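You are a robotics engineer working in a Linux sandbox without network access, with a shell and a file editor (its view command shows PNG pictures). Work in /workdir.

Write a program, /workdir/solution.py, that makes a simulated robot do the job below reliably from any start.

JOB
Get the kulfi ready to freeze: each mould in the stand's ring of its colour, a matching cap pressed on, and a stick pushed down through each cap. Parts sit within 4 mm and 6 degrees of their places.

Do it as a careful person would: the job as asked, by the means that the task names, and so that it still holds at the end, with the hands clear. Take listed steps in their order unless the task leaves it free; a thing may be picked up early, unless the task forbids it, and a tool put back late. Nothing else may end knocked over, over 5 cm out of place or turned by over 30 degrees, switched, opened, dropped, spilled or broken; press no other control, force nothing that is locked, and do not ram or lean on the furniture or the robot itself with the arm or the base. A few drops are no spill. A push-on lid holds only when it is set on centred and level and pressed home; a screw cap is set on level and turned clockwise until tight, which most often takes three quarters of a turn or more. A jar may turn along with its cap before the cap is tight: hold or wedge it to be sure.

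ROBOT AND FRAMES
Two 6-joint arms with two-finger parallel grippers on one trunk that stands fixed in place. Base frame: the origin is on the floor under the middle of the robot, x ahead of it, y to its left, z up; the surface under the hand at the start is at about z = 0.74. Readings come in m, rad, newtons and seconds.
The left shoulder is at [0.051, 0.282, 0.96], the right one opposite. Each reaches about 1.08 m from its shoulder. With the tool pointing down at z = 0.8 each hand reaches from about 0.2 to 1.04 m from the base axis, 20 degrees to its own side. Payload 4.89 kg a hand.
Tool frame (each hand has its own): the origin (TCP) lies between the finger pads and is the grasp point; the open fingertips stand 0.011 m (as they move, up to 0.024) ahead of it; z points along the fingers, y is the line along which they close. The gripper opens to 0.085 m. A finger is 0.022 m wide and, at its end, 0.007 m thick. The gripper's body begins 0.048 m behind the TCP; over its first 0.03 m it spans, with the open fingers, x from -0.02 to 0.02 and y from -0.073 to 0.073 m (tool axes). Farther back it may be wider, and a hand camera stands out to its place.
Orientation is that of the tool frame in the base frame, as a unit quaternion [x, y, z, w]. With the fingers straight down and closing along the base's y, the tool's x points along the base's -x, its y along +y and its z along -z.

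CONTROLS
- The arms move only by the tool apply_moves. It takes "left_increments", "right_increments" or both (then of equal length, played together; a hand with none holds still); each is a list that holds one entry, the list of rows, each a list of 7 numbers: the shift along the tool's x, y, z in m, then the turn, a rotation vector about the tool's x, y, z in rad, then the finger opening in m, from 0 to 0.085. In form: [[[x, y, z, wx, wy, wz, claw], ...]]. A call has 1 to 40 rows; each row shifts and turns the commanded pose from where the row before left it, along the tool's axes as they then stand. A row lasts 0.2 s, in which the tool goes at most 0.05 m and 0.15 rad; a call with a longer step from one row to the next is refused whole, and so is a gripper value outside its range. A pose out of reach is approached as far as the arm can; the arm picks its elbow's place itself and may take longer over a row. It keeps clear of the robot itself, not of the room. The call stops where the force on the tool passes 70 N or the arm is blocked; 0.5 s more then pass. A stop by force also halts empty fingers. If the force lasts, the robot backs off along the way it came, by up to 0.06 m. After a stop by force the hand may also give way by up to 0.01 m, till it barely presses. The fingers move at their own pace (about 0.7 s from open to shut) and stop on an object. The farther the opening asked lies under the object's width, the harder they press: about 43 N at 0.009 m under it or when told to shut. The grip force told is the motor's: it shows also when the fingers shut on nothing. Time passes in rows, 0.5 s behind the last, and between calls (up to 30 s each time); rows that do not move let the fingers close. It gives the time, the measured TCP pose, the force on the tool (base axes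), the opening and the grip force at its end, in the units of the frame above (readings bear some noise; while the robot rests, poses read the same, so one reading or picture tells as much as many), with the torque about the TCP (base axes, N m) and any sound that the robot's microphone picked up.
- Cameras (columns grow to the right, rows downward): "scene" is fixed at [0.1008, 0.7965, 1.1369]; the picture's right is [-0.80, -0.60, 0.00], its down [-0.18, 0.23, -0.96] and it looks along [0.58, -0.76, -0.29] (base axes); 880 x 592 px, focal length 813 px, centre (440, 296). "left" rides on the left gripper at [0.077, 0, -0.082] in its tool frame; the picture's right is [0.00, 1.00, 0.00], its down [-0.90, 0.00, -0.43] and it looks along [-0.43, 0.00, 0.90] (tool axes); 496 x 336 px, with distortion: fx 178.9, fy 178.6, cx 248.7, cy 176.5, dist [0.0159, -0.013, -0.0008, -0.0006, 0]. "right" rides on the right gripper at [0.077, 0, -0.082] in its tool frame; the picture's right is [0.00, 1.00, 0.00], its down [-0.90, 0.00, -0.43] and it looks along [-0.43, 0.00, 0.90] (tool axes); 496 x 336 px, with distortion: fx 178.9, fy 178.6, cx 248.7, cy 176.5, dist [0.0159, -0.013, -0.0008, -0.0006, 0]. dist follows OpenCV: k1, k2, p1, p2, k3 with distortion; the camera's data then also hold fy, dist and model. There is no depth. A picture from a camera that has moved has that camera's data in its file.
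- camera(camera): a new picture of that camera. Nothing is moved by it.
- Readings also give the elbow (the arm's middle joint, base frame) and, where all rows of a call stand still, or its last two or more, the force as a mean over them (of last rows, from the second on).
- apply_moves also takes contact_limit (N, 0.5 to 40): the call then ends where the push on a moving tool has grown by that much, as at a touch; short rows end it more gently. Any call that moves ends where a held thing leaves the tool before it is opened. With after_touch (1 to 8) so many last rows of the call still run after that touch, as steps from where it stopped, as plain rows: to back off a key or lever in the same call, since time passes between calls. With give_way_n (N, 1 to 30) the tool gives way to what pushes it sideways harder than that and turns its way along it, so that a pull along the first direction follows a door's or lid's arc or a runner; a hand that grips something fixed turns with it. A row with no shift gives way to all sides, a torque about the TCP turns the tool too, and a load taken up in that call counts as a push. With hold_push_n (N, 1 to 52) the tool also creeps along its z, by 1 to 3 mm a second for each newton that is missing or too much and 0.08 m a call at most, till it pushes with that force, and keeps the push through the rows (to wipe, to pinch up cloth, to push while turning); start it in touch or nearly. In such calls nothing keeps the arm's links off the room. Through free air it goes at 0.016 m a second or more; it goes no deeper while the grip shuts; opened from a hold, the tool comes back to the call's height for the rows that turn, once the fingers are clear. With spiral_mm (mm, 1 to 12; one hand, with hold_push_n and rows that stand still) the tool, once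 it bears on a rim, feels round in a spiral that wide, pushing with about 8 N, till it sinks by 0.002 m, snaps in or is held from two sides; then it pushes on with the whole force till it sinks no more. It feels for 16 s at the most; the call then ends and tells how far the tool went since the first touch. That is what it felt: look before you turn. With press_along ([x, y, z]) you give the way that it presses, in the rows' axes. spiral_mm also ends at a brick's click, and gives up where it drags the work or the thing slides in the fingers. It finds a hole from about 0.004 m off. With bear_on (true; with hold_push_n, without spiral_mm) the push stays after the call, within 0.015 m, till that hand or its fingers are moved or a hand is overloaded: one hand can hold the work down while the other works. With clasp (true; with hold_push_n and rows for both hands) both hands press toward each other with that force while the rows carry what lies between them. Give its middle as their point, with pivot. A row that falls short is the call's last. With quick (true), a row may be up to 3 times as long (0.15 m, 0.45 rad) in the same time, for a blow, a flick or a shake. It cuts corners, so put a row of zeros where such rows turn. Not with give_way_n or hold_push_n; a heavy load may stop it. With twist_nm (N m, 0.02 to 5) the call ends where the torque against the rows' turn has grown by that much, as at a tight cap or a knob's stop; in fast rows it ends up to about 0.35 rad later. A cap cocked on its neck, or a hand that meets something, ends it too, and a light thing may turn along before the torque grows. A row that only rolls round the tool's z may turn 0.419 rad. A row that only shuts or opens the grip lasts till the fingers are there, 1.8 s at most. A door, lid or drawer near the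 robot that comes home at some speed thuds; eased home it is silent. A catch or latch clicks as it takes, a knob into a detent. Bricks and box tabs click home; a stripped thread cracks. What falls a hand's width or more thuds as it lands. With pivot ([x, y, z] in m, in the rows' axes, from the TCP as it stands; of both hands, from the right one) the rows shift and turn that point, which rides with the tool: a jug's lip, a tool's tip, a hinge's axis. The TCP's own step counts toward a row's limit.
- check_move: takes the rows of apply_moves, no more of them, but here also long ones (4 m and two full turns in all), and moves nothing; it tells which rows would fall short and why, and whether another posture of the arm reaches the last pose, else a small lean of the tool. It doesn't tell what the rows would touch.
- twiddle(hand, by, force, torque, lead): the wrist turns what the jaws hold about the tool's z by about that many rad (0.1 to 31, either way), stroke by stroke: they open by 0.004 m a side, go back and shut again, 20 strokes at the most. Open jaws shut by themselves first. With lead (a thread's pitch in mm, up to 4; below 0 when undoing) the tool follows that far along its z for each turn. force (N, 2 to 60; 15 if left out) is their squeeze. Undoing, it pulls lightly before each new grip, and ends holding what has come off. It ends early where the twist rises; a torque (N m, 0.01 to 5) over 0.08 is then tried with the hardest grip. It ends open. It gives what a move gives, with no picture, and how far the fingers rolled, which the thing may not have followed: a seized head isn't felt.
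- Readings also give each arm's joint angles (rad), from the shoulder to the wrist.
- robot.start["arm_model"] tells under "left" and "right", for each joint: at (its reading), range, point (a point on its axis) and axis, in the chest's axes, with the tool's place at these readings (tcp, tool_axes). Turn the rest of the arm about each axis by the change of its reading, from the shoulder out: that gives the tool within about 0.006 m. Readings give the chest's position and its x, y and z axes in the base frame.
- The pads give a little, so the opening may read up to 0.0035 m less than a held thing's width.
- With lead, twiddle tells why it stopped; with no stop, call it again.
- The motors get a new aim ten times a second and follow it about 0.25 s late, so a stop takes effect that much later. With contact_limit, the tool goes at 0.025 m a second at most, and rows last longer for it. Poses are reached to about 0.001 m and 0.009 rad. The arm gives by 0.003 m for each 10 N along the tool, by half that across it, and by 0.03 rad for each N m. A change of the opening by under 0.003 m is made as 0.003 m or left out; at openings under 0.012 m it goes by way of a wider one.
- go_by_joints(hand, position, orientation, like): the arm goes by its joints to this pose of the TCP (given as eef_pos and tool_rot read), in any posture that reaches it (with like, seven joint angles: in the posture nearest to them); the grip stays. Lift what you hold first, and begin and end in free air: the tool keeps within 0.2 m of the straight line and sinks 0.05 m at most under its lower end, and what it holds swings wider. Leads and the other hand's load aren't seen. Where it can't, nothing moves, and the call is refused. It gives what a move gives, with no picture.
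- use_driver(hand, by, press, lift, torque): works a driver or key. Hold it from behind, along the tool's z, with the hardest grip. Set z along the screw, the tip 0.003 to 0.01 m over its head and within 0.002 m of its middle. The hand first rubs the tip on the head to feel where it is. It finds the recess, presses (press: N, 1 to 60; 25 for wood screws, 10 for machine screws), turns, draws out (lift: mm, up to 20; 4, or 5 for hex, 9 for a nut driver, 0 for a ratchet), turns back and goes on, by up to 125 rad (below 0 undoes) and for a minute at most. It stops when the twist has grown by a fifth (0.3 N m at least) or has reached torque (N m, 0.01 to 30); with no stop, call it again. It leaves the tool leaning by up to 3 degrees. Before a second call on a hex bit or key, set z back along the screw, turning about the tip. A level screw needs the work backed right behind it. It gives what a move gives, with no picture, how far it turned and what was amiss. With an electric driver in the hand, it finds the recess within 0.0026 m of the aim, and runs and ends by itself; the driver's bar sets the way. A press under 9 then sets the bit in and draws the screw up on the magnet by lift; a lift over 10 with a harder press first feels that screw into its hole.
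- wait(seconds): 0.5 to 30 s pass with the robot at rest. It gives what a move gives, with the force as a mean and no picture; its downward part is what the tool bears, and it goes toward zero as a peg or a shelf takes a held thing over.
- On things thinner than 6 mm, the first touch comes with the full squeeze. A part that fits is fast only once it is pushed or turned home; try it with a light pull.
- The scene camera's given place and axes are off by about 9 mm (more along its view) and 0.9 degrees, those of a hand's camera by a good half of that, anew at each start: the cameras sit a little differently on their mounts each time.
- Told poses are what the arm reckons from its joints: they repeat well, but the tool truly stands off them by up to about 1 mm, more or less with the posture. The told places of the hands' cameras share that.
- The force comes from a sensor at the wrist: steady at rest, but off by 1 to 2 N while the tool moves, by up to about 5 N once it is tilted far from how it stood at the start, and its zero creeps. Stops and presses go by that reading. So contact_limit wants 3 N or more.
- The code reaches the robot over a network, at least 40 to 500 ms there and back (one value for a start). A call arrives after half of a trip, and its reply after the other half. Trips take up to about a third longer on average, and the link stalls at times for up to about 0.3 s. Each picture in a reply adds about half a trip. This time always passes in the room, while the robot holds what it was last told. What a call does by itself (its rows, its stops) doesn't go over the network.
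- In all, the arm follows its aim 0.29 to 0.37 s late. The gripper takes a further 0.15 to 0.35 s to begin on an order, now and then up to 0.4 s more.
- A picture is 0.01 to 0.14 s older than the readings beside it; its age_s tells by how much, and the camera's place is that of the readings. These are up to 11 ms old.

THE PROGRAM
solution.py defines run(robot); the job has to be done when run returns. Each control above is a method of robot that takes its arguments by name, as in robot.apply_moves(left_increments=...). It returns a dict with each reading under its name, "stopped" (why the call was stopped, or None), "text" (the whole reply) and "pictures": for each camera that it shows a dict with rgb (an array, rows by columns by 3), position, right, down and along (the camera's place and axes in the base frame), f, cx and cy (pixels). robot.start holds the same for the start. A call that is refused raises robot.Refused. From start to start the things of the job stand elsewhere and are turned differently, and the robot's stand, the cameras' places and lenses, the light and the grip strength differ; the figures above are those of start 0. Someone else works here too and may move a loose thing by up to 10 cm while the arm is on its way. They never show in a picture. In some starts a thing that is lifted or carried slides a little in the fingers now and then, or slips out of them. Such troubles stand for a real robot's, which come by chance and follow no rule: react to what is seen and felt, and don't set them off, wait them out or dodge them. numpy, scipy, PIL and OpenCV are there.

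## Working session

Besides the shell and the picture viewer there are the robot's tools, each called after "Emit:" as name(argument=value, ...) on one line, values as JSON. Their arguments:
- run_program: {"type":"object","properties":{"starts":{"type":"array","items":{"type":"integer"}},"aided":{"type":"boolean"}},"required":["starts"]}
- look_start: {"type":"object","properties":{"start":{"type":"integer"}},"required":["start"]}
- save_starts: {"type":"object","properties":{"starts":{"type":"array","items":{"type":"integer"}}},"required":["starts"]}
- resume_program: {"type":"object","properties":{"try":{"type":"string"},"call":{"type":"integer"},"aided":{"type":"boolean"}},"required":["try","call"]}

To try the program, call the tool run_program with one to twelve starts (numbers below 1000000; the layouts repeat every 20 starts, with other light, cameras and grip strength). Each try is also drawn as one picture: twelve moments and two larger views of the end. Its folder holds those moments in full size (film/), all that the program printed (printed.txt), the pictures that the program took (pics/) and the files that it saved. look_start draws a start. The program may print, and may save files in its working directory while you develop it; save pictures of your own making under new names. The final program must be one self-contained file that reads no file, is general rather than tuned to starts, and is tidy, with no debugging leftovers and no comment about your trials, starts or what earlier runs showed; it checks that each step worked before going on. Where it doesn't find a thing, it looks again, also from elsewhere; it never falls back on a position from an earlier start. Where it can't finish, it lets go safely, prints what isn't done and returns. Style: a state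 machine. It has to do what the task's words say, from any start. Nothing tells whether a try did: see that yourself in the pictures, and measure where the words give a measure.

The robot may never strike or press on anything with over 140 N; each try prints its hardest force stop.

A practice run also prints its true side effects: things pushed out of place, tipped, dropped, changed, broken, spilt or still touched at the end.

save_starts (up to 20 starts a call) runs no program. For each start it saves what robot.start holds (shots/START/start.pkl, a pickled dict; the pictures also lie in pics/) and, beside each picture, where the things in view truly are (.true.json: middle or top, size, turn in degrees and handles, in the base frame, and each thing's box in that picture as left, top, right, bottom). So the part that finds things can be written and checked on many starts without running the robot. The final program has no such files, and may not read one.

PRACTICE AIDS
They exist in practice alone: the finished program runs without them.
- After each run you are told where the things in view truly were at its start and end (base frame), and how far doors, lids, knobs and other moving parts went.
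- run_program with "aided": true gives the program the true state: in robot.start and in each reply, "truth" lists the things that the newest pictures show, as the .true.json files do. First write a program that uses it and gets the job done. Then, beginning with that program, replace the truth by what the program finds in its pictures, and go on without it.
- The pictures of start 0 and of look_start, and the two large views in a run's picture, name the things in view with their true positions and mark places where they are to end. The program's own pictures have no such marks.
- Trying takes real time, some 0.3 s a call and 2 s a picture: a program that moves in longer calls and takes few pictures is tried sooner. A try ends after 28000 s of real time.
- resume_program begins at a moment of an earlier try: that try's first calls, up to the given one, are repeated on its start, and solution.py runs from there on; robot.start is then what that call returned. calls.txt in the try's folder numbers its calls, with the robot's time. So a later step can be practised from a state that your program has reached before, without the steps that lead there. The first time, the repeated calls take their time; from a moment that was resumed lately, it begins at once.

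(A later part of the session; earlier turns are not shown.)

```bash
cd /workdir && cat src/b_vision.py
```

```text
# ------------------------------------------------------------------ pictures

COLOURS = ("pink", "green", "orange")
WHITE, WOOD = 3, 4


class View:
    """A hand camera's picture, with the camera's place corrected by its measured mount."""

    def __init__(self, picture, arm):
        self.arm, self.tool, self.gap = arm, arm.pose, float(arm.reading("grip_width"))
        self.raw = np.asarray(picture["rgb"], np.uint8)
        self.told_place = np.array(picture["position"], float)
        self.told_axes = Rotation.from_matrix(
            np.array([picture["right"], picture["down"], picture["along"]], float).T).as_matrix()
        self.focal = np.array([picture["f"], picture.get("fy", picture["f"])], float)
        self.centre = np.array([picture["cx"], picture["cy"]], float)
        self.dist = np.array(picture.get("dist", np.zeros(5)), float)
        self.remount(arm.mount)
        self.develop()

    def remount(self, mount):
        self.place = self.told_place + self.told_axes @ mount[:3]
        self.axes = self.told_axes @ Rotation.from_rotvec(mount[3:]).as_matrix()

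    def develop(self):
        """White-balance the picture, rate each pixel's colour and mask the fingers."""
        self.rgb = self.raw * self.arm.balance.astype(np.float32)
        r, g, b = cv2.split(cv2.GaussianBlur(self.rgb, (0, 0), 0.7))
        total = r + g + b + 20
        low, high = np.minimum(np.minimum(r, g), b), np.maximum(np.maximum(r, g), b)
        vivid = np.maximum(((r - g) / self.rgb.mean() - 0.42) / 0.2, ((r - b) / (r + 12) - 0.56) / 0.14)
        self.tints = np.clip(np.dstack([
            np.minimum(0.6 * (r - g), b - g) / total / 0.06,
            (g - np.maximum(r, b)) / total / 0.08,
            np.minimum(vivid, np.minimum(g - b, r - 1.2 * g) / total / 0.03),
            np.minimum((low / (high + 5) - 0.72) / 0.12, (low - 45) / 25),
            ((g - b) / self.rgb.mean() - 0.25) / 0.15]), 0, 1)
        self.tints[..., WOOD] *= 1 - self.tints[..., :3].max(-1)
        self.straw = (2 * g - r - b) / total / 0.03
        self.shade = np.log((cv2.merge([r, g, b]) + 15) / (self.rgb.mean() + 15))
        half = self.gap / 2
        edge = np.array([[0.013, half - 0.002, 0.027 - 0.3 * half], [0.013, half + 0.011, 0.027 - 0.3 * half],
                         [0.015, half + 0.02, 0.005 - 0.3 * half], [0.018, 0.056 + 0.45 * half, -0.035 - 0.3 * half],
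                         [0.018, 0.075, -0.075], [0.035, max(half - 0.009, 0.0), -0.075],
                         [-0.013, max(half - 0.002, 0.0), 0.02 - 0.3 * half]])
        self.clear = np.ones(self.raw.shape[:2], np.uint8)
        for side in (1, -1):
            outline = self.project(self.tool.outer(edge * [1, side, 1]))
            cv2.fillPoly(self.clear, [np.round(outline).astype(np.int32)], 0)
        self.clear[[0, 1, -2, -1]] = self.clear[:, [0, 1, -2, -1]] = self.clear[-45:] = 0

    def project(self, points):
        q = (points - self.place) @ self.axes
        x, y = np.moveaxis(q[..., :2] / np.maximum(q[..., 2:], 1e-3), -1, 0)
        k1, k2, p1, p2, k3 = self.dist
        rr = np.minimum(x * x + y * y, 3.5)
        gain = 1 + rr * (k1 + rr * (k2 + rr * k3))
        bent = [x * gain + 2 * p1 * x * y + p2 * (rr + 2 * x * x),
                y * gain + 2 * p2 * x * y + p1 * (rr + 2 * y * y)]
        return np.stack(bent, -1) * self.focal + self.centre

    def sight(self, pixel):
        """The direction in which a pixel looks."""
        matrix = np.array([[self.focal[0], 0, self.centre[0]], [0, self.focal[1], self.centre[1]], [0, 0, 1]])
        return unit(self.axes @ [*cv2.undistortPoints(np.reshape(pixel, (1, 1, 2)), matrix, self.dist).ravel(), 1])

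    def sees(self, pixels):
        """Which pixels lie in the picture and clear of the fingers."""
        column, row = np.moveaxis(np.clip(np.round(pixels), 0, np.array(self.clear.shape[::-1]) - 1), -1, 0)
        return self.clear[row.astype(int), column.astype(int)] > 0

    def sample(self, image, pixels):
        where = [pixels[..., 1], pixels[..., 0]]
        return np.stack([map_coordinates(image[..., k], where, order=1, mode="nearest")
                         for k in range(image.shape[2])], -1)

    def cover(self, drums):
        """For each pixel, the top of the tallest drum that it shows, or zero."""
        tops = np.zeros(self.clear.shape, np.float32)
        for rims in sorted((drum.rims() for drum in drums), key=lambda rims: rims[:, 2].max()):
            cv2.fillConvexPoly(tops, cv2.convexHull(np.round(self.project(rims)).astype(np.int32)), rims[:, 2].max())
        return tops


class Grid:
    """A level grid over the work area, onto which pictures are laid."""

    def __init__(self, low=(0.28, -0.60), high=(1.06, 0.85), pitch=0.003):
        self.pitch = pitch
        self.xy = np.stack(np.meshgrid(np.arange(low[0], high[0], pitch), np.arange(low[1], high[1], pitch),
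                                       indexing="ij"), -1)

    def points(self, z):
        return np.dstack([self.xy, np.full(self.xy.shape[:2], z)])

    def lay(self, view, image, z):
        """The image on the plane at this height, and where it is really seen."""
        pixels = view.project(self.points(z)).astype(np.float32)
        return np.atleast_3d(cv2.remap(image, pixels, None, cv2.INTER_LINEAR)), view.sees(pixels).astype(np.float32)

    def ring_mean(self, values, seen, inner, outer):
        """Around each cell, the mean over a ring and the share of that ring which is seen."""
        span = int(outer / self.pitch) + 1
        radius = np.hypot(*np.mgrid[-span:span + 1, -span:span + 1]) * self.pitch
        kernel = ((radius >= inner) & (radius <= outer)).astype(np.float32)
        kernel /= kernel.sum()
        share = cv2.filter2D(seen, -1, kernel, borderType=cv2.BORDER_CONSTANT)
        total = cv2.filter2D(values * seen[..., None], -1, kernel, borderType=cv2.BORDER_CONSTANT)
        return total.reshape(values.shape) / np.maximum(share, 0.3)[..., None], share

    def peaks(self, score, floor, spacing, most=24):
        """(value, xy) of the local maxima, best first."""
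        score, found = score.copy(), []
        while score.max() > floor and len(found) < most:
            cell = np.unravel_index(score.argmax(), score.shape)
            found.append((float(score[cell]), self.xy[cell]))
            score[apart(self.xy, self.xy[cell]) < spacing] = floor
        return found


# ------------------------------------------------------------------ fitting outlines

@dataclass(frozen=True)
class Drum:
    """A solid cylinder, from `low` to `high` along its axis."""
    origin: np.ndarray
    axis: np.ndarray
    radius: float
    low: float
    high: float

    def rims(self):
        return np.concatenate([circle(self.origin + h * self.axis, self.axis, self.radius, 24) for h in (self.low, self.high)])

    def grown(self, margin):
        return Drum(self.origin, self.axis, self.radius + margin, self.low - margin, self.high)

    def blocks(self, eye, points, skin=0.0004):
        """Whether the drum lies before each point, and whether on its line of sight at all."""
        start, ray = eye - self.origin, points - eye
        rise, height = ray @ self.axis, start @ self.axis
        rise = np.where(abs(rise) < 1e-9, 1e-9, rise)
        ends = np.sort([(self.low + skin - height) / rise, (self.high - skin - height) / rise], axis=0)
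        start, ray = start - height * self.axis, ray - rise[:, None] * self.axis
        square = np.maximum((ray * ray).sum(-1), 1e-12)
        nearest = -(ray @ start) / square
        room = (self.radius - skin) ** 2 - (start @ start - nearest ** 2 * square)
        half = np.sqrt(np.maximum(room, 0) / square)
        enter, leave = np.maximum(ends[0], nearest - half), np.minimum(ends[1], nearest + half)
        hit = (room > 0) & (enter < leave) & (leave > 0)
        return hit & (enter < 1), hit


def blocked(drums, eye, points):
    before, in_line = np.zeros((2, len(points)), bool)
    for drum in drums:
        a, b = drum.blocks(eye, points)
        before, in_line = before | a, in_line | b
    return before, in_line


def circle(centre, axis, radius, count=48):
    return centre + radius * swing(axis).apply(level(np.arange(count) * 2 * np.pi / count))


@dataclass
class Contour:
    """A circular edge of a model. Where it lies against one of the `own` drums it is left out."""
    points: np.ndarray
    tint: int = None
    own: tuple = ()


def find_edges(view, pixels, normals, tint, reach):
    """For each pixel, how far out along its normal the edge lies, and whether there is one."""
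    steps = np.arange(-reach - 1, reach + 1.01, 0.25)
    line = pixels[:, None] + steps[:, None] * normals[:, None]
    profile = np.sqrt(view.sample(view.rgb, line) + 10)
    strength = np.linalg.norm(gaussian_filter1d(profile, 2.5, axis=1, order=1, mode="nearest"), axis=-1) * 4
    if tint is not None:
        tinted = view.sample(view.tints[..., tint:tint + 1], line)[..., 0]
        fall = -gaussian_filter1d(tinted, 4, axis=1, order=1, mode="nearest") * 4
        strength *= np.clip(fall / 0.08, 0.15, 1)
    strength, steps = strength[:, 3:-3], steps[3:-3]
    best = strength.argmax(1)
    inside = (best > 0) & (best < len(steps) - 1)
    best = best.clip(1, len(steps) - 2)
    before, peak, after = (strength[np.arange(len(best)), best + k] for k in (-1, 0, 1))
    offset = steps[best] + 0.125 * (before - after) / np.minimum(before - 2 * peak + after, -1e-9)
    return offset, inside & (peak > 0.3)


@dataclass
class Fit:
    values: np.ndarray
    support: float
    count: int


def fit_outlines(views, model, guess, leeway, reaches, screens=()):
    """Fit model(values, view) -> (contours, drums) to the edges in the views.

    `leeway` tells how far each value may plausibly lie from the guess; `screens` may hide the model."""
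    values = guess = np.array(guess, float)
    support, count = 0.0, 0
    for reach in reaches:
        marks, count = [], 0
        for view in views:
            contours, drums = model(values, view)
            for index, contour in enumerate(contours):
                pixels = view.project(contour.points)
                along = np.roll(pixels, -1, 0) - np.roll(pixels, 1, 0)
                normals = unit(along[:, ::-1] * [1, -1])
                normals *= np.sign(((pixels - pixels.mean(0)) * normals).sum())
                shown = view.sees(pixels) & ~blocked([*drums, *screens], view.place, contour.points)[0]
                shown &= ~blocked(contour.own, view.place, contour.points)[1]
                if shown.any():
                    offset, sharp = find_edges(view, pixels[shown], normals[shown], contour.tint, reach)
                    kept = np.flatnonzero(shown)[sharp]
                    marks.append((view, index, kept, pixels[kept] + offset[sharp, None] * normals[kept], normals[kept]))
                    count += int(shown.sum())
        if sum(len(mark[2]) for mark in marks) < 12:
            return Fit(values, 0.0, count)

        def misses(trial):
            shapes = {view: model(trial, view)[0] for view in views}
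            return np.concatenate([((view.project(shapes[view][index].points[kept]) - edge) * normal).sum(-1)
                                   for view, index, kept, edge, normal in marks])

        gaps = misses(values)
        slopes = np.stack([(misses(values + 1e-6 * e) - gaps) / 1e-6 for e in np.eye(len(values))], -1) * leeway
        step = np.zeros(len(values))
        for scale in np.geomspace(reach, 0.12 * reach + 0.1, 8):
            weight = 1 / (1 + ((gaps + slopes @ step) / scale) ** 2)
            step = np.linalg.solve((slopes.T * weight) @ slopes + np.eye(len(step)),
                                   -(slopes.T * weight) @ gaps - (values - guess) / leeway)
        values = values + step * leeway
        support = float((abs(gaps + slopes @ step) < 0.7).sum() / count)
    return Fit(values, support, count)
```

```bash
cd /workdir && cat src/b_xparts.py
```

```text
# ------------------------------------------------------------------ the stand

TABLE_HEIGHT = 0.74
PLATE_RISE, PLATE_RADIUS, BASE_RADIUS = 0.078, 0.090, 0.076
RING_PITCH, RING_RADIUS, HOLE_RADIUS = 0.062, 0.0272, 0.0205
MOULD_RADIUS, MOULD_LENGTH, RIM_RISE = 0.022, 0.098, 0.026
FLANGE_RADIUS, FLANGE_TOP, FLANGE_FOOT = 0.0244, -0.024, -0.026
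CAP_RADIUS, CAP_SKIRT, CAP_SEAT = 0.0238, 0.0125, 0.0025
BOSS_RADIUS, BORE_RADIUS, BOSS_HEIGHT = 0.007, 0.005, 0.0078
STICK_RADIUS, STICK_LENGTH, STICK_PROUD = 0.003, 0.125, 0.047
HOLDER_FLOOR, HOLDER_TOP, HOLDER_PITCH = 0.008, 0.038, 0.036
EMPTY, FILLED, CAPPED, FINISHED = range(4)
MOULD, CAP, STICK = range(3)
KINDS, LENGTHS = ("mould", "cap", "stick"), (MOULD_LENGTH, CAP_SKIRT, STICK_LENGTH)


@dataclass
class Stand:
    """The plate's middle, the bearing of the first ring, and how far each ring has got."""
    centre: np.ndarray
    angle: float
    stages: list = field(default_factory=lambda: [EMPTY] * 6)

    @property
    def table(self):
        return self.centre[2] - PLATE_RISE

    def rings(self):
        return self.centre + RING_PITCH * level(self.angle + np.arange(6) * np.pi / 3)

    def moved(self, values):
        return Stand(np.array(values[:3]), float(values[3]), self.stages)

    def load(self, k):
        """The drums that stand in ring k."""
        rim = self.rings()[k] + RIM_RISE * UP
        boss = CAP_SEAT + BOSS_HEIGHT
        return [Drum(rim, UP, MOULD_RADIUS, -RIM_RISE, 0), Drum(rim, UP, CAP_RADIUS, CAP_SEAT - CAP_SKIRT, CAP_SEAT),
                Drum(rim, UP, STICK_RADIUS + 0.001, 0, boss + STICK_PROUD)][:self.stages[k]]

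    def screens(self):
        """The drums by which the stand hides what lies around it."""
        return [Drum(self.centre, UP, PLATE_RADIUS, -PLATE_RISE, 0)] + [d for k in range(6) for d in self.load(k)]

    def frame(self):
        """The drums that make up the stand itself."""
        return [Drum(self.centre, UP, PLATE_RADIUS, -0.004, 0), Drum(self.centre, UP, 0.01, -PLATE_RISE, 0.023),
                Drum(self.centre, UP, BASE_RADIUS, -PLATE_RISE, 0.005 - PLATE_RISE)]

    def parts(self):
        return [self.seated(kind, k) for k, stage in enumerate(self.stages) for kind in range(stage)]

    def seated(self, kind, k):
        """A part as it sits when it is home in ring k."""
        rise = RIM_RISE + (0, CAP_SEAT, CAP_SEAT + BOSS_HEIGHT + STICK_PROUD)[kind]
        return Part(kind, None if kind == STICK else k % 3, self.rings()[k] + rise * UP, UP)

    def shape(self):
        plate = Drum(self.centre, UP, PLATE_RADIUS, -0.004, 0)
        contours, drums = [Contour(circle(self.centre, UP, PLATE_RADIUS, 72), None, (plate,))], []
        for k, ring in enumerate(self.rings()):
            drums += self.load(k)
            contours.append(Contour(circle(ring, UP, RING_RADIUS), k % 3))
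        return contours, drums


def fit_stand(view, stand, height_leeway, reaches, screens=()):
    fit = fit_outlines([view], lambda values, _: stand.moved(values).shape(), [*stand.centre, stand.angle],
                       np.array([0.01, 0.01, height_leeway, 0.1]), reaches, screens)
    return stand.moved(fit.values), fit


def find_stand(view, stand, height_leeway=0.0002, screens=()):
    """The stand as this view shows it, wherever it is, or None."""
    grid = Grid()
    low, seen = grid.lay(view, view.tints, stand.centre[2])
    rings = grid.ring_mean(low, seen, HOLE_RADIUS - 0.002, RING_RADIUS + 0.002)[0]
    loads = grid.ring_mean(*grid.lay(view, view.tints, stand.centre[2] + 0.02), 0, MOULD_RADIUS)[0]
    white = grid.ring_mean(low, seen, 0, 0.032)[0][..., WHITE]
    angles = stand.angle + np.radians(np.arange(-90, 90, 6))
    scores = np.zeros((len(angles), *white.shape), np.float32)
    for score, angle in zip(scores, angles):
        for k, stage in enumerate(stand.stages):
            shift = np.round(RING_PITCH * level(angle + k * np.pi / 3)[:2] / grid.pitch).astype(int)
            response = np.minimum((rings if stage == EMPTY else loads)[..., k % 3], 0.7)
            score += np.roll(response, -shift, (0, 1)) * (0.4 + 0.6 * white) / 4.2
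    for _, xy in grid.peaks(scores.max(0), 0.25, 0.03)[:3]:
        angle = angles[scores[:, apart(grid.xy, xy) == 0].argmax()]
        found, fit = fit_stand(view, stand.moved([*xy, stand.centre[2], angle]), height_leeway, (6, 4, 3, 2), screens)
        if fit.support > 0.6 and fit.count > 120:
            return found
    return None


def solve_mount(arm, views, stand):
    """Measure how the camera sits on the hand from views of the stand; the stand, or None."""
    sights = [(view, find_stand(view, stand, 0.01)) for view in views]
    sights = [(view, view.project(seen.rings()), seen) for view, seen in sights if seen]
    if len(sights) < len(views) - 1:
        return None
    leeway = np.array([0.006, 0.006, 0.012, 0.012, 0.012, 0.012, 0.05, 0.05, 0.0003, 0.3])
    guess = np.array([*np.zeros(6), *sights[-1][2].centre[:2], stand.centre[2], sights[-1][2].angle])

    def model(values, view):
        view.remount(values[:6])
        return stand.moved(values[6:])

    def misses(values):
        gaps = [view.project(model(values, view).rings()) - pixels for view, pixels, _ in sights]
        return np.concatenate([*np.reshape(gaps, (len(gaps), -1)), 0.3 * (values - guess) / leeway])

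    rough = least_squares(misses, guess, x_scale=leeway)
    if abs(rough.fun).max() > 2.5:
        return None
    fit = fit_outlines(views, lambda values, view: model(values, view).shape(), rough.x, leeway, (2, 1.5))
    if fit.support < 0.7:
        return None
    arm.mount, stand = fit.values[:6], stand.moved(fit.values[6:])
    plate = np.median([view.sample(view.raw, view.project(circle(stand.centre, UP, 0.025))) for view in views], (0, 1))
    arm.balance = plate.mean() / plate
    return stand


# ------------------------------------------------------------------ the loose parts

@dataclass(frozen=True, eq=False)
class Part:
    """A part, placed by its head: a mould's rim, a cap's top face, a stick's upper end."""
    kind: int
    colour: int
    head: np.ndarray
    axis: np.ndarray

    @property
    def name(self):
        return "stick" if self.kind == STICK else f"{COLOURS[self.colour]} {KINDS[self.kind]}"

    @property
    def foot(self):
        return self.head - LENGTHS[self.kind] * self.axis

    @property
    def middle(self):
        return (self.head + self.foot) / 2

    @property
    def tilt(self):
        return np.arccos(np.clip(self.axis[2], -1, 1))

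    def placed(self, head, axis):
        return Part(self.kind, self.colour, head, axis)

    def reversed(self):
        return self.placed(self.foot, -self.axis)

    def held_at(self, pose):
        """From the base frame to the frame of a tool at this pose."""
        return self.placed(pose.inner(self.head), pose.r.inv().apply(self.axis))

    def carried_to(self, pose):
        """From the frame of a tool at this pose to the base frame."""
        return self.placed(pose.outer(self.head), pose.r.apply(self.axis))

    def drums(self):
        sizes = {MOULD: [(MOULD_RADIUS - 0.0005, FLANGE_TOP, 0), (FLANGE_RADIUS, FLANGE_FOOT, FLANGE_TOP)],
                 CAP: [(CAP_RADIUS, -CAP_SKIRT, 0), (BOSS_RADIUS, 0, BOSS_HEIGHT)],
                 STICK: [(STICK_RADIUS, -STICK_LENGTH, 0)]}[self.kind]
        return [Drum(self.head, self.axis, *size) for size in sizes]

    def solids(self):
        """Drums that hold all of the part."""
        steps = [(0.020, -0.05, -0.026), (0.016, -0.074, -0.05), (0.012, -MOULD_LENGTH, -0.074)] * (self.kind == MOULD)
        return self.drums() + [Drum(self.head, self.axis, *step) for step in steps]

    def screens(self):
        """The drums by which the part hides other things, with some margin."""
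        return [drum.grown(0.003) for drum in self.solids()]

    def shape(self, backdrop=()):
        """The outline of a mould or cap, save where it lies against a backdrop of its own colour."""
        drums = self.drums()
        body, own = drums[0], [*drums, *backdrop]
        edges = [(0, body.radius)]
        edges += [(FLANGE_TOP, FLANGE_RADIUS), (FLANGE_FOOT, FLANGE_RADIUS)] if self.kind == MOULD else [(body.low, body.radius)]
        contours = [Contour(circle(self.head + h * self.axis, self.axis, r), self.colour, own) for h, r in edges]
        if self.kind == CAP:
            contours.append(Contour(circle(self.head + BOSS_HEIGHT * self.axis, self.axis, BORE_RADIUS, 24)))
        return contours, drums


def fit_part(views, part, shift, tilt, reaches, screens=(), backdrop=()):
    """A mould or cap fitted to the views; it may lie about `shift` (x, y, z) and `tilt` from the guess."""
    frame = swing(part.axis)

    def placed(values):
        return part.placed(values[:3], frame.apply(unit(np.array([*values[3:], 1.0]))))

    fit = fit_outlines(views, lambda values, _: placed(values).shape(backdrop), [*part.head, 0, 0],
                       np.array([*shift, tilt, tilt]), reaches, screens)
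    return placed(fit.values), fit


def wall_tint(view, mould, screens):
    """How much of its colour a slanting view shows where a mould's wall should be."""
    wall = circle(mould.head - 0.003 * mould.axis, mould.axis, MOULD_RADIUS - 0.0018)
    tints = view.sample(view.tints, view.project(wall))[:, mould.colour]
    return np.average(tints, weights=1.001 - blocked(screens, view.place, wall)[0])


def lay_beside(stand, view, grid, z):
    """A view's tints on the grid, leaving out what the stand hides."""
    tints, seen = grid.lay(view, view.tints[..., :4], z)
    hidden = blocked(stand.screens(), view.place, grid.points(z).reshape(-1, 3))[0]
    return tints, seen * ~hidden.reshape(seen.shape)


def find_discs(views, kind, stand):
    """The loose moulds or caps that the views may show, as (support, part), likeliest first."""
    grid = Grid()
    head, middle = stand.table + np.array([(PLATE_RISE + RIM_RISE, 0.092), (0.019, 0.013)][kind])
    total, weight = 0.0, 0.0
    for view in views:
        tints, seen = lay_beside(stand, view, grid, middle)
        inside, share = grid.ring_mean(tints, seen, 0, 0.024)
        around = grid.ring_mean(tints, seen, 0.036, 0.044)[0]
        total += (inside - 0.7 * around - 0.7 * around[..., WHITE:]) * share[..., None] ** 2
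        weight += share[..., None] ** 2
    score = total / np.maximum(weight, 0.8) * (apart(grid.xy, stand.centre) > PLATE_RADIUS)[..., None]
    found = []
    for colour in range(3):
        for _, xy in grid.peaks(score[..., colour], 0.22, 0.03)[:8]:
            part, fit = fit_part(views, Part(kind, colour, np.array([*xy, head]), UP), (0.005, 0.005, (0.0003, 0.003)[kind]),
                                 (0.003, 0.1)[kind], (5, 4, 3, 2, 1.5), stand.screens())
            found.append((fit.support * min(1.0, fit.count / 150), part))
    kept = []
    for support, part in sorted(found, key=lambda entry: -entry[0]):
        if support > 0.33 and all(apart(part.head, other.head) > 0.025 for _, other in kept):
            kept.append((support, part))
    return kept


def stick_scores(views, grid, head, length, bed=None):
    """How much each cell looks, in its two best views, like an upright stick ending at `head` (in wood at `bed`)."""
    scores = []
    for view in views:
        side = 0.0065 * unit(np.cross(UP, grid.points(0) - view.place))
        ridges, shown = [], []
        for drop in (-0.016, -0.008, *np.linspace(0.002, length, 8)):
            pixels = [view.project(grid.points(head - drop) + k * side).astype(np.float32) for k in (-1, 0, 1)]
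            left, middle, right = (cv2.remap(view.straw, p, None, cv2.INTER_LINEAR) for p in pixels)
            ridges.append(np.tanh(middle - np.maximum(left, right)).clip(-0.3))
            shown.append(view.sees(pixels[1]))
        score = np.mean(ridges[2:], 0) - 0.6 * np.mean(ridges[:2], 0).clip(0)
        if bed is not None:
            score *= grid.ring_mean(*grid.lay(view, view.tints[..., WOOD:], bed), 0.005, 0.011)[0][..., 0]
        oblique = np.clip(apart(grid.xy, view.place) / (view.place[2] - head) / 0.25, 0, 1) * np.all(shown, 0)
        scores.append(oblique * np.sqrt(score.clip(0)))
    return (np.sort(scores, 0)[-2:].prod(0) ** (1 / min(len(views), 2))).astype(np.float32)


def find_sticks(views, stand):
    """The sticks that stand in a row in their holder, as (score, part), likeliest first."""
    grid, head = Grid(pitch=0.002), stand.table + HOLDER_FLOOR + STICK_LENGTH
    score = stick_scores(views, grid, head, 0.065, stand.table + HOLDER_TOP)
    score *= apart(grid.xy, stand.centre) > PLATE_RADIUS
    votes = cv2.dilate(score, np.ones((3, 3))) ** 4
    best, slots = 0.0, []
    for angle in np.radians(np.arange(0, 180, 1.5)):
        steps = np.round(np.outer(np.arange(6) - 2.5, level(angle)[:2]) * HOLDER_PITCH / grid.pitch).astype(int)
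        row = sum(np.roll(votes, -step, (0, 1)) for step in steps)
        if row.max() > best:
            best, slots = row.max(), grid.xy[np.unravel_index(row.argmax(), row.shape)] + steps * grid.pitch
    found = [peak for slot in slots for peak in grid.peaks(score * (apart(grid.xy, slot) < 0.005), 0.4, 0.02)]
    return [(value, Part(STICK, None, np.array([*xy, head]), UP)) for value, xy in sorted(found, key=lambda p: -p[0])]


def refine_stick(views, stick, length):
    """An upright stick measured again near where it is thought to be, and its score."""
    grid = Grid(stick.head[:2] - 0.012, stick.head[:2] + 0.012, 0.0005)
    score = stick_scores(views, grid, stick.head[2], length)
    weight = (score - 0.85 * score.max()).clip(0) + 1e-12
    xy = (grid.xy * weight[..., None]).sum((0, 1)) / weight.sum()
    return stick.placed(np.array([*xy, stick.head[2]]), UP), float(score.max())


def held_tip(view, stick):
    """Where a held stick's tip is, seen against the white plate and at the depth expected, or None."""
    tip, shaft = view.project(np.array([stick.foot, stick.foot + 0.02 * stick.axis]))
    along = unit(tip - shaft)
    across = along[::-1] * [1, -1]
    rows, columns = np.arange(-24, 20, 0.25), np.arange(-9, 9.01, 0.25)
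    patch = view.sample(view.rgb, tip + rows[:, None, None] * along + columns[:, None] * across)
    yellow = (patch[..., 0] - patch[..., 2]) / np.median(patch)
    radius = STICK_RADIUS * view.focal[0] / np.linalg.norm(stick.foot - view.place)
    half = int(round(4 * radius))
    gap = half + 8
    smooth = gaussian_filter1d(yellow, 3, axis=1, mode="nearest")
    ridge = (smooth[:, gap:-gap] - np.maximum(smooth[:, :-2 * gap], smooth[:, 2 * gap:])).clip(0)
    total = np.cumsum(ridge, 0) / 20
    end = 2 * total[20:-20] - total[:-40] - total[40:]
    row, column = np.add(np.unravel_index(end.argmax(), end.shape), (20, gap))
    if end.max() < 0.1:
        return None
    slope = gaussian_filter1d(yellow[max(row - 24, 0):row - 6].mean(0), 2, order=1, mode="nearest")
    middle = np.mean([steepest(-sign * slope, columns, column + sign * half) for sign in (-1, 1)])
    profile = yellow[:, abs(columns - middle) <= 1.3].mean(1)
    last = steepest(-gaussian_filter1d(profile, 2, order=1, mode="nearest"), rows, row)
    overhang = radius * (1 - np.linalg.norm(np.cross(unit(stick.foot - view.place), stick.axis)))
    sight = view.sight(tip + (last - overhang) * along + middle * across)
    return view.place + sight * ((stick.foot - view.place) @ stick.axis) / (sight @ stick.axis)


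def steepest(slope, places, near):
    """The middle of the slope's peak close to an index."""
    window = slice(max(near - 10, 0), near + 11)
    weight = (slope[window] - 0.5 * slope[window].max()).clip(0) + 1e-12
    return weight @ places[window] / weight.sum()


def find_card(views, stand):
    """Columns (x, y, radius, top) that fill the space under white things leaning back from the table."""
    grid = Grid(pitch=0.005)
    layers = [lay_beside(stand, view, grid, stand.table) for view in views]
    seen = np.array([layer[1] for layer in layers]) > 0
    white = np.where(seen, [layer[0][..., WHITE] for layer in layers], 1).min(0) > 0.5
    white &= (seen.sum(0) > 1) & (grid.xy[..., 0] > stand.centre[0]) & (apart(grid.xy, stand.centre) > PLATE_RADIUS)
    white = cv2.morphologyEx(white.astype(np.uint8), cv2.MORPH_CLOSE, np.ones((5, 5)))
    white = cv2.morphologyEx(white, cv2.MORPH_OPEN, np.ones((5, 5)))
    columns = []
    for j in range(0, white.shape[1], 3):
        if white[:, j].any():
            x, y = grid.xy[white[:, j].argmax(), j]
            columns += [(x + 0.01 + 0.45 * rise, y, 0.01, stand.table + rise + 0.02) for rise in np.arange(0, 0.25, 0.03)]
    return columns
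```

```bash
cd /workdir && cat src/b_ystrays.py src/c_arm.py
```

```text
# ------------------------------------------------------------------ parts that have fallen

PROFILES = {MOULD: ((0.049, 0.022), (0.024, 0.0235), (-0.049, 0.008)), CAP: ((0.0063, CAP_RADIUS), (-0.0063, CAP_RADIUS))}


def evolve(rate, middles, axes, shift, turn, rounds=16, brood=120):
    """The best (rating, middle, axis) bred from these poses, with steps that shrink from `shift` and `turn`."""
    dice = np.random.default_rng(0)
    for scale in np.geomspace(1, 0.06, rounds):
        best = np.argsort(-rate(middles, axes))[:brood // 8]
        parents = np.concatenate([best, dice.choice(best, brood)])
        noise = dice.normal(size=(2, len(parents), 3)) * scale * (np.arange(len(parents)) >= len(best))[:, None]
        middles, axes = middles[parents] + shift * noise[0], unit(axes[parents] + turn * noise[1])
    return float(rate(middles[:1], axes[:1])[0]), middles[0], axes[0]


def directions(count):
    """Unit vectors spread evenly over the sphere."""
    height = np.linspace(-1, 1, count)
    return level(2.39996 * np.arange(count)) * np.sqrt(1 - height ** 2)[:, None] + np.outer(height, UP)


class Hunt:
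    """A search of some views for one kind of part, lying any way, among things that are known."""

    def __init__(self, views, kind, colour, table, parts, fittings):
        self.views, self.kind, self.colour, self.table = views, kind, colour, table
        solids = [drum.grown(0.001) for drum in fittings + [d for part in parts for d in part.solids()]]
        self.tops = [np.where(view.clear, view.cover(solids), np.float32(9)) for view in views]

    def visible(self, index, pixels, heights):
        return cv2.remap(self.tops[index], pixels, None, cv2.INTER_NEAREST, borderValue=9) < heights + 0.002

    def volume(self, grid, heights):
        """The mean of the views' clues at each cell and height."""
        total, count = np.zeros((2, len(heights), *grid.xy.shape[:2]), np.float32)
        for index, view in enumerate(self.views):
            clues = self.clues(index)
            for layer, z in enumerate(heights):
                pixels = view.project(grid.points(z)).astype(np.float32)
                seen = self.visible(index, pixels, z)
                total[layer] += seen * cv2.remap(clues, pixels, None, cv2.INTER_LINEAR)
                count[layer] += seen
        return total / (count + 1.5)

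    def part(self, middle, axis):
        return Part(self.kind, self.colour, middle + axis * LENGTHS[self.kind] / 2, axis)


class DiscHunt(Hunt):
    """Finds a mould or a cap by how well its silhouette fills the patches of its colour."""

    def __init__(self, views, kind, colour, stand, parts, fittings):
        super().__init__(views, kind, colour, stand.table, parts, fittings)
        alike = [drum for part in parts if part.colour == colour for drum in part.screens()]
        alike += [Drum(ring, UP, RING_RADIUS + 0.002, -0.004, 0) for ring in stand.rings()[colour::3]]
        self.tints = [np.clip(2 * view.tints[..., colour], 0, 1) for view in views]
        self.fresh = [tint * (view.cover(alike) == 0) * view.clear for view, tint in zip(views, self.tints)]

    def clues(self, index):
        return cv2.GaussianBlur(self.fresh[index], (0, 0), 3)

    def rate(self, gains, middles, axes):
        across = unit(np.cross(axes, [0.48, 0.64, 0.6]))
        turns = level(np.arange(14) * np.pi / 7)
        spokes = turns[:, :1] * across[:, None] + turns[:, 1:2] * np.cross(axes, across)[:, None]
        points = np.concatenate([(middles + h * axes)[:, None] + r * spokes for h, r in PROFILES[self.kind]], 1)
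        rating, weight = np.zeros(len(axes)), 1e-9
        for view, (gain, corner, worth) in gains.items():
            for k, pixels in enumerate(np.round((view.project(points) - corner) * 8).astype(np.int32)):
                inside = cv2.fillConvexPoly(np.zeros(gain.shape, np.uint8), cv2.convexHull(pixels), 1, shift=3)
                rating[k] += cv2.mean(gain, inside)[0] * cv2.countNonZero(inside)
            weight += worth
        return rating / weight - 20 * (self.table - 0.002 - points[..., 2].min(1)).clip(0)

    def fit(self, middle, axis=None):
        """(rating, part) near this point; a rating of one means a full match."""
        gains, (length, area) = {}, ((0.085, 0.0027), (0.05, 0.0018))[self.kind]
        for index, view in enumerate(self.views):
            scale, pixel = view.focal[0] / ((middle - view.place) @ view.axes[:, 2]), view.project(middle)
            if view.sees(pixel):
                corner = np.maximum(pixel - 1.3 * length * scale, 0).astype(int)
                window = tuple(slice(low, int(mid + 1.3 * length * scale)) for low, mid in zip(corner[::-1], pixel[::-1]))
                open_to_view = self.tops[index][window] < middle[2] + 0.01
                gain = (self.fresh[index][window] - (1 - self.tints[index][window]) * open_to_view) / (area * scale ** 2)
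                gains[view] = gain.astype(np.float32), corner, 1.0
        axes = directions(200) if axis is None else np.tile(axis, (20, 1))
        rating, *pose = evolve(lambda *poses: self.rate(gains, *poses), np.tile(middle, (len(axes), 1)), axes,
                               0.2 * LENGTHS[self.kind] + 0.003 if axis is None else 0.004, 0.35 if axis is None else 0.12)
        return rating, self.part(*pose)

    def find(self, grid):
        heights = self.table + np.arange(0.012, 0.125, 0.008)
        volume = self.volume(grid, heights)
        seeds = grid.peaks(volume.max(0), 0.25, 0.04)[:4]
        fits = [self.fit(np.array([*xy, heights[volume[:, apart(grid.xy, xy) == 0].argmax()]])) for _, xy in seeds]
        return max(fits, key=lambda fit: fit[0], default=(0.0, None))


def ridge(left, middle, right):
    """How much the colours across a line look like a stick before anything else, from 0 to 1."""
    contrast = np.sqrt(((middle - left) * (middle - right)).mean(-1).clip(0))
    r, g, b = np.moveaxis(middle, -1, 0)
    straw = np.minimum.reduce([(r - g) / 0.06, (0.4 - r + g) / 0.1, (g - b - 0.6 * (r - g)) / 0.05, (g + 0.55) / 0.25])
    return straw.clip(0, 1) * contrast / (contrast + 0.1)


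class StickHunt(Hunt):
    """Finds a stick by the ridge that it draws in each view."""
    ALONG = (np.arange(40) - 19.5) * STICK_LENGTH / 32

    def clues(self, index):
        shade, best = self.views[index].shade, 0.0
        for way in level(np.arange(12) * np.pi / 12)[:, :2]:
            brush = cv2.line(np.zeros((11, 11), np.float32), *np.round(5 + np.outer([-5, 5], way)).astype(int).tolist(), 1)
            middle = cv2.filter2D(shade, -1, brush / brush.sum())
            side = np.round(4.2 * way * [1, -1]).astype(int)
            best = np.maximum(best, ridge(np.roll(middle, side, (0, 1)), middle, np.roll(middle, -side, (0, 1))))
        return best.astype(np.float32)

    def ridges(self, middles, axes, along):
        """For each stick and each stretch of four places along it, the ridges' sum over the views and their number."""
        points, total, count = middles[:, None] + along[:, None] * axes[:, None], 0.0, 0.0
        for index, view in enumerate(self.views):
            pixels = view.project(points)
            way = pixels[:, -1:] - pixels[:, :1]
            width = 2 + STICK_RADIUS * view.focal[0] / np.linalg.norm(points - view.place, axis=-1, keepdims=True)
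            lines = [(pixels + k * width * unit(way)[..., ::-1] * [1, -1]).astype(np.float32) for k in (-1, 0, 1)]
            seen = self.visible(index, lines[1], points[..., 2]).reshape(len(axes), -1, 4).mean(2) > 0.7
            seen &= np.linalg.norm(way, axis=-1) > 0.4 * len(along)
            colours = [cv2.remap(view.shade, line, None, cv2.INTER_LINEAR).reshape(len(axes), -1, 4, 3).mean(2) for line in lines]
            total, count = total + seen * ridge(*colours), count + seen
        return total, count

    def rate(self, middles, axes):
        total, count = self.ridges(middles, axes, self.ALONG)
        old, old_count = self.before.ridges(middles, axes, self.ALONG)
        marks = (total - count * np.maximum(0.1, old / (old_count + 0.5))) / (count + 1.5)
        sunk = self.table - middles[:, 2] + abs(axes[:, 2]) * STICK_LENGTH / 2
        return 2 * marks[:, 1:-1].mean(1) - 0.6 * marks[:, [0, -1]].max(1).clip(0) - 20 * sunk.clip(0)

    def fit(self, middle, axis):
        middles = middle + np.outer(np.linspace(-0.05, 0.05, 41), axis)
        rating, *pose = evolve(self.rate, middles, np.tile(axis, (41, 1)), 0.005, 0.08)
        return rating, self.part(*pose)

    def find(self, grid):
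        heights, axes = self.table + np.arange(0.003, 0.12, 0.004), directions(1600)[800:]
        volume = self.volume(grid, heights) - self.before.volume(grid, heights)
        origin, pitch = np.array([heights[0], *grid.xy[0, 0]]), np.array([0.004, grid.pitch, grid.pitch])
        seeds = []
        for _, xy in grid.peaks(volume.max(0), 0.08, 0.02, 80):
            point = np.array([*xy, heights[volume[:, apart(grid.xy, xy) == 0].argmax()]])
            line = point + np.linspace(-0.05, 0.05, 25)[:, None, None] * axes
            marks = map_coordinates(volume, np.moveaxis((line[..., [2, 0, 1]] - origin) / pitch, -1, 0), order=1).mean(0)
            seeds.append((marks.max(), point, axes[marks.argmax()]))
        seeds = sorted(seeds, key=lambda seed: -seed[0])[:16]
        self.fits = [self.fit(*seed[1:]) for seed in seeds]
        return max(self.fits, key=lambda fit: fit[0], default=(0.0, None))


def bore_shade(views, cap):
    """How much darker the views are at the mouth of a cap's bore than around it."""
    shades = []
    for view in views:
        mouth = cap.head + (BOSS_HEIGHT if (view.place - cap.head) @ cap.axis > 0 else -CAP_SEAT) * cap.axis
        inner, outer = (view.project(circle(mouth, cap.axis, radius, 12)) for radius in (0.002, 0.0075))
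        if view.sees(outer).all():
            shades.append(np.percentile(view.sample(view.shade, outer).mean(-1), 30) - view.sample(view.shade, inner).mean())
    return np.mean(shades or [0.0])


# ------------------------------------------------------------------ the arms

class Arm:
    """One arm with its gripper and camera."""
    HAND, WRIST, SIDE_STEP, LINKS = 0.242, 0.1, 0.133, 0.817
    SWEET_SPOT = unit(np.array([-0.14, 0.0, 1.0]))
    LENS = np.array([0.077, 0.0, -0.082])

    def __init__(self, robot, side):
        self.robot, self.side = robot, side
        self.reply = robot.start
        chest = np.array(robot.start["chest position"])
        self.base = chest + np.array(robot.start["arm_model"][side]["point"][0])
        self.aim = self.pose
        self.opening = 0.085
        self.snapped = False
        self.mount = np.zeros(6)
        self.balance = np.ones(3)

    def reading(self, name):
        return np.array(self.reply[f"{self.side}_{name}"])

    @property
    def pose(self):
        return Pose(self.reading("eef_pos"), Rotation.from_quat(self.reading("tool_rot")))

    def outward(self, point):
        return bearing(point - self.base)

    def plane(self, pose):
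        """Bearing of the upright plane in which the arm's long links lie."""
        wrist = pose.p + self.HAND * pose.back
        return self.outward(wrist) + np.arcsin(min(1.0, self.SIDE_STEP / apart(wrist, self.base)))

    def heading(self, pose):
        """The tool's heading, counted so that the last joint's stop is never crossed."""
        facing = bearing((swing(pose.back).inv() * pose.r).apply([-1.0, 0.0, 0.0]))
        return self.plane(pose) + wrap(facing - self.plane(pose))

    def spare(self, pose):
        """How much reach is left at this pose; below zero where it cannot be taken."""
        normal = level(self.plane(pose) + np.pi / 2)
        wrist = pose.p + self.HAND * pose.back - self.WRIST * unit(np.cross(normal, pose.back))
        span = np.linalg.norm(wrist + self.SIDE_STEP * normal - self.base)
        if abs(self.heading(pose) - self.plane(pose)) > 2.8 or abs(normal @ pose.back) > 0.85:
            return -1.0
        return min(self.LINKS - 0.012 - span, span - 0.25)

    def within_reach(self, pose):
        """The pose, drawn toward the shoulder as far as it has to be."""
        inward = -0.01 * level(self.outward(pose.p))
        return next((pose.shifted(k * inward) for k in range(40) if self.spare(pose.shifted(k * inward)) > 0.004), pose)

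    def viewpoint(self, target, r, height, through=None):
        """The pose of this attitude and height that shows the target above the fingers, or behind a held point."""
        lens, ray = r.apply(self.LENS), r.apply(self.SWEET_SPOT if through is None else through - self.LENS)
        return Pose(target - lens + ray * (height + lens[2] - target[2]) / ray[2], r)

    def path(self, start, goal, step):
        turn = [self.heading(start), self.heading(goal)]
        tilt = [swing(start.back).as_rotvec(), swing(goal.back).as_rotvec()]
        angle = np.hypot(turn[1] - turn[0], np.linalg.norm(tilt[1] - tilt[0]))
        count = int(max(np.linalg.norm(goal.p - start.p) / step, angle / 0.12)) + 1
        return [Pose(start.p + t * (goal.p - start.p),
                     Rotation.from_rotvec(tilt[0] + t * (tilt[1] - tilt[0]))
                     * attitude(turn[0] + t * (turn[1] - turn[0])))
                for t in np.arange(1, count + 1) / count]

    def send(self, poses, **options):
        """One call that leads the tool through the poses; why it stopped, if it did."""
        rows, last = [], self.aim
        for pose in poses:
            turn = (last.r.inv() * pose.r).as_rotvec()
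            rows.append([*last.inner(pose.p).tolist(), *turn.tolist(), float(self.opening)])
            last = pose
        self.reply = self.robot.apply_moves(**{f"{self.side}_increments": [rows]}, **options)
        self.aim = last
        self.snapped |= "snap" in str(self.reply.get("heard"))
        stopped = self.reply["stopped"]
        if stopped and "left the tool" in stopped:
            self.aim = self.pose
            raise Setback(f"the part slipped out of the {self.side} hand")
        return stopped

    def move(self, *goals, step=0.04):
        """Go through free air along straight legs."""
        if self.spare(goals[-1]) < -0.01:
            raise Setback(f"a goal is out of the {self.side} hand's reach")
        for _ in range(3):
            poses = [self.aim]
            for goal in goals:
                poses += self.path(poses[-1], goal, step)
            poses = poses[1:] + poses[-1:]
            for first in range(0, len(poses), 40):
                stopped = self.send(poses[first:first + 40])
                if stopped:
                    self.aim = self.pose
                    raise Setback(f"the {self.side} hand was stopped: {stopped}")
            miss, twist = np.linalg.norm(self.pose.p - self.aim.p), (self.pose.r.inv() * self.aim.r).magnitude()
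            if miss < 0.0015 and twist < 0.015:
                return
            self.aim, goals = Pose(self.pose.p, self.aim.r if twist < 0.015 else self.pose.r), goals[-1:]
        raise Setback(f"the {self.side} hand fell short of its goal")

    def travel(self, goal, height):
        """Go up to this height, across and down."""
        legs = [self.aim.at_height(height)] * bool(self.aim.p[2] < height - 0.001)
        legs += [goal.at_height(height)] * bool(goal.p[2] < height - 0.001)
        self.move(*legs, goal, step=0.025 if self.holding else 0.04)

    def feel(self, goal, limit):
        """Go straight toward the goal until something pushes back; whether something did."""
        start, way = self.aim.p, goal.p - self.aim.p
        if not self.send(self.path(self.aim, goal, max(0.003, np.linalg.norm(way) / 38)), contact_limit=limit):
            return False
        self.aim = Pose(start + unit(way) * ((self.pose.p - start) @ unit(way)), goal.r)
        return True

    def spiral(self, width):
        """Feel round on a rim for the way in."""
        self.send([self.aim] * 3, hold_push_n=8, spiral_mm=width, press_along=self.aim.r.inv().apply(-UP).tolist())
        self.aim = self.pose

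    def trimmed(self, goal, point):
        """The goal, shifted to make up for how far a held point now stands sideways of its aim."""
        return goal.shifted((self.aim.outer(point) - self.pose.outer(point)) * [1, 1, 0])

    def grip(self, opening):
        self.opening = opening
        self.send([self.aim] * 2)

    @property
    def holding(self):
        return self.opening + 0.002 < self.reading("grip_width") < self.opening + 0.016

    def look(self):
        picture = self.robot.camera(camera=self.side)["pictures"][self.side]
        return View(picture, self)
```

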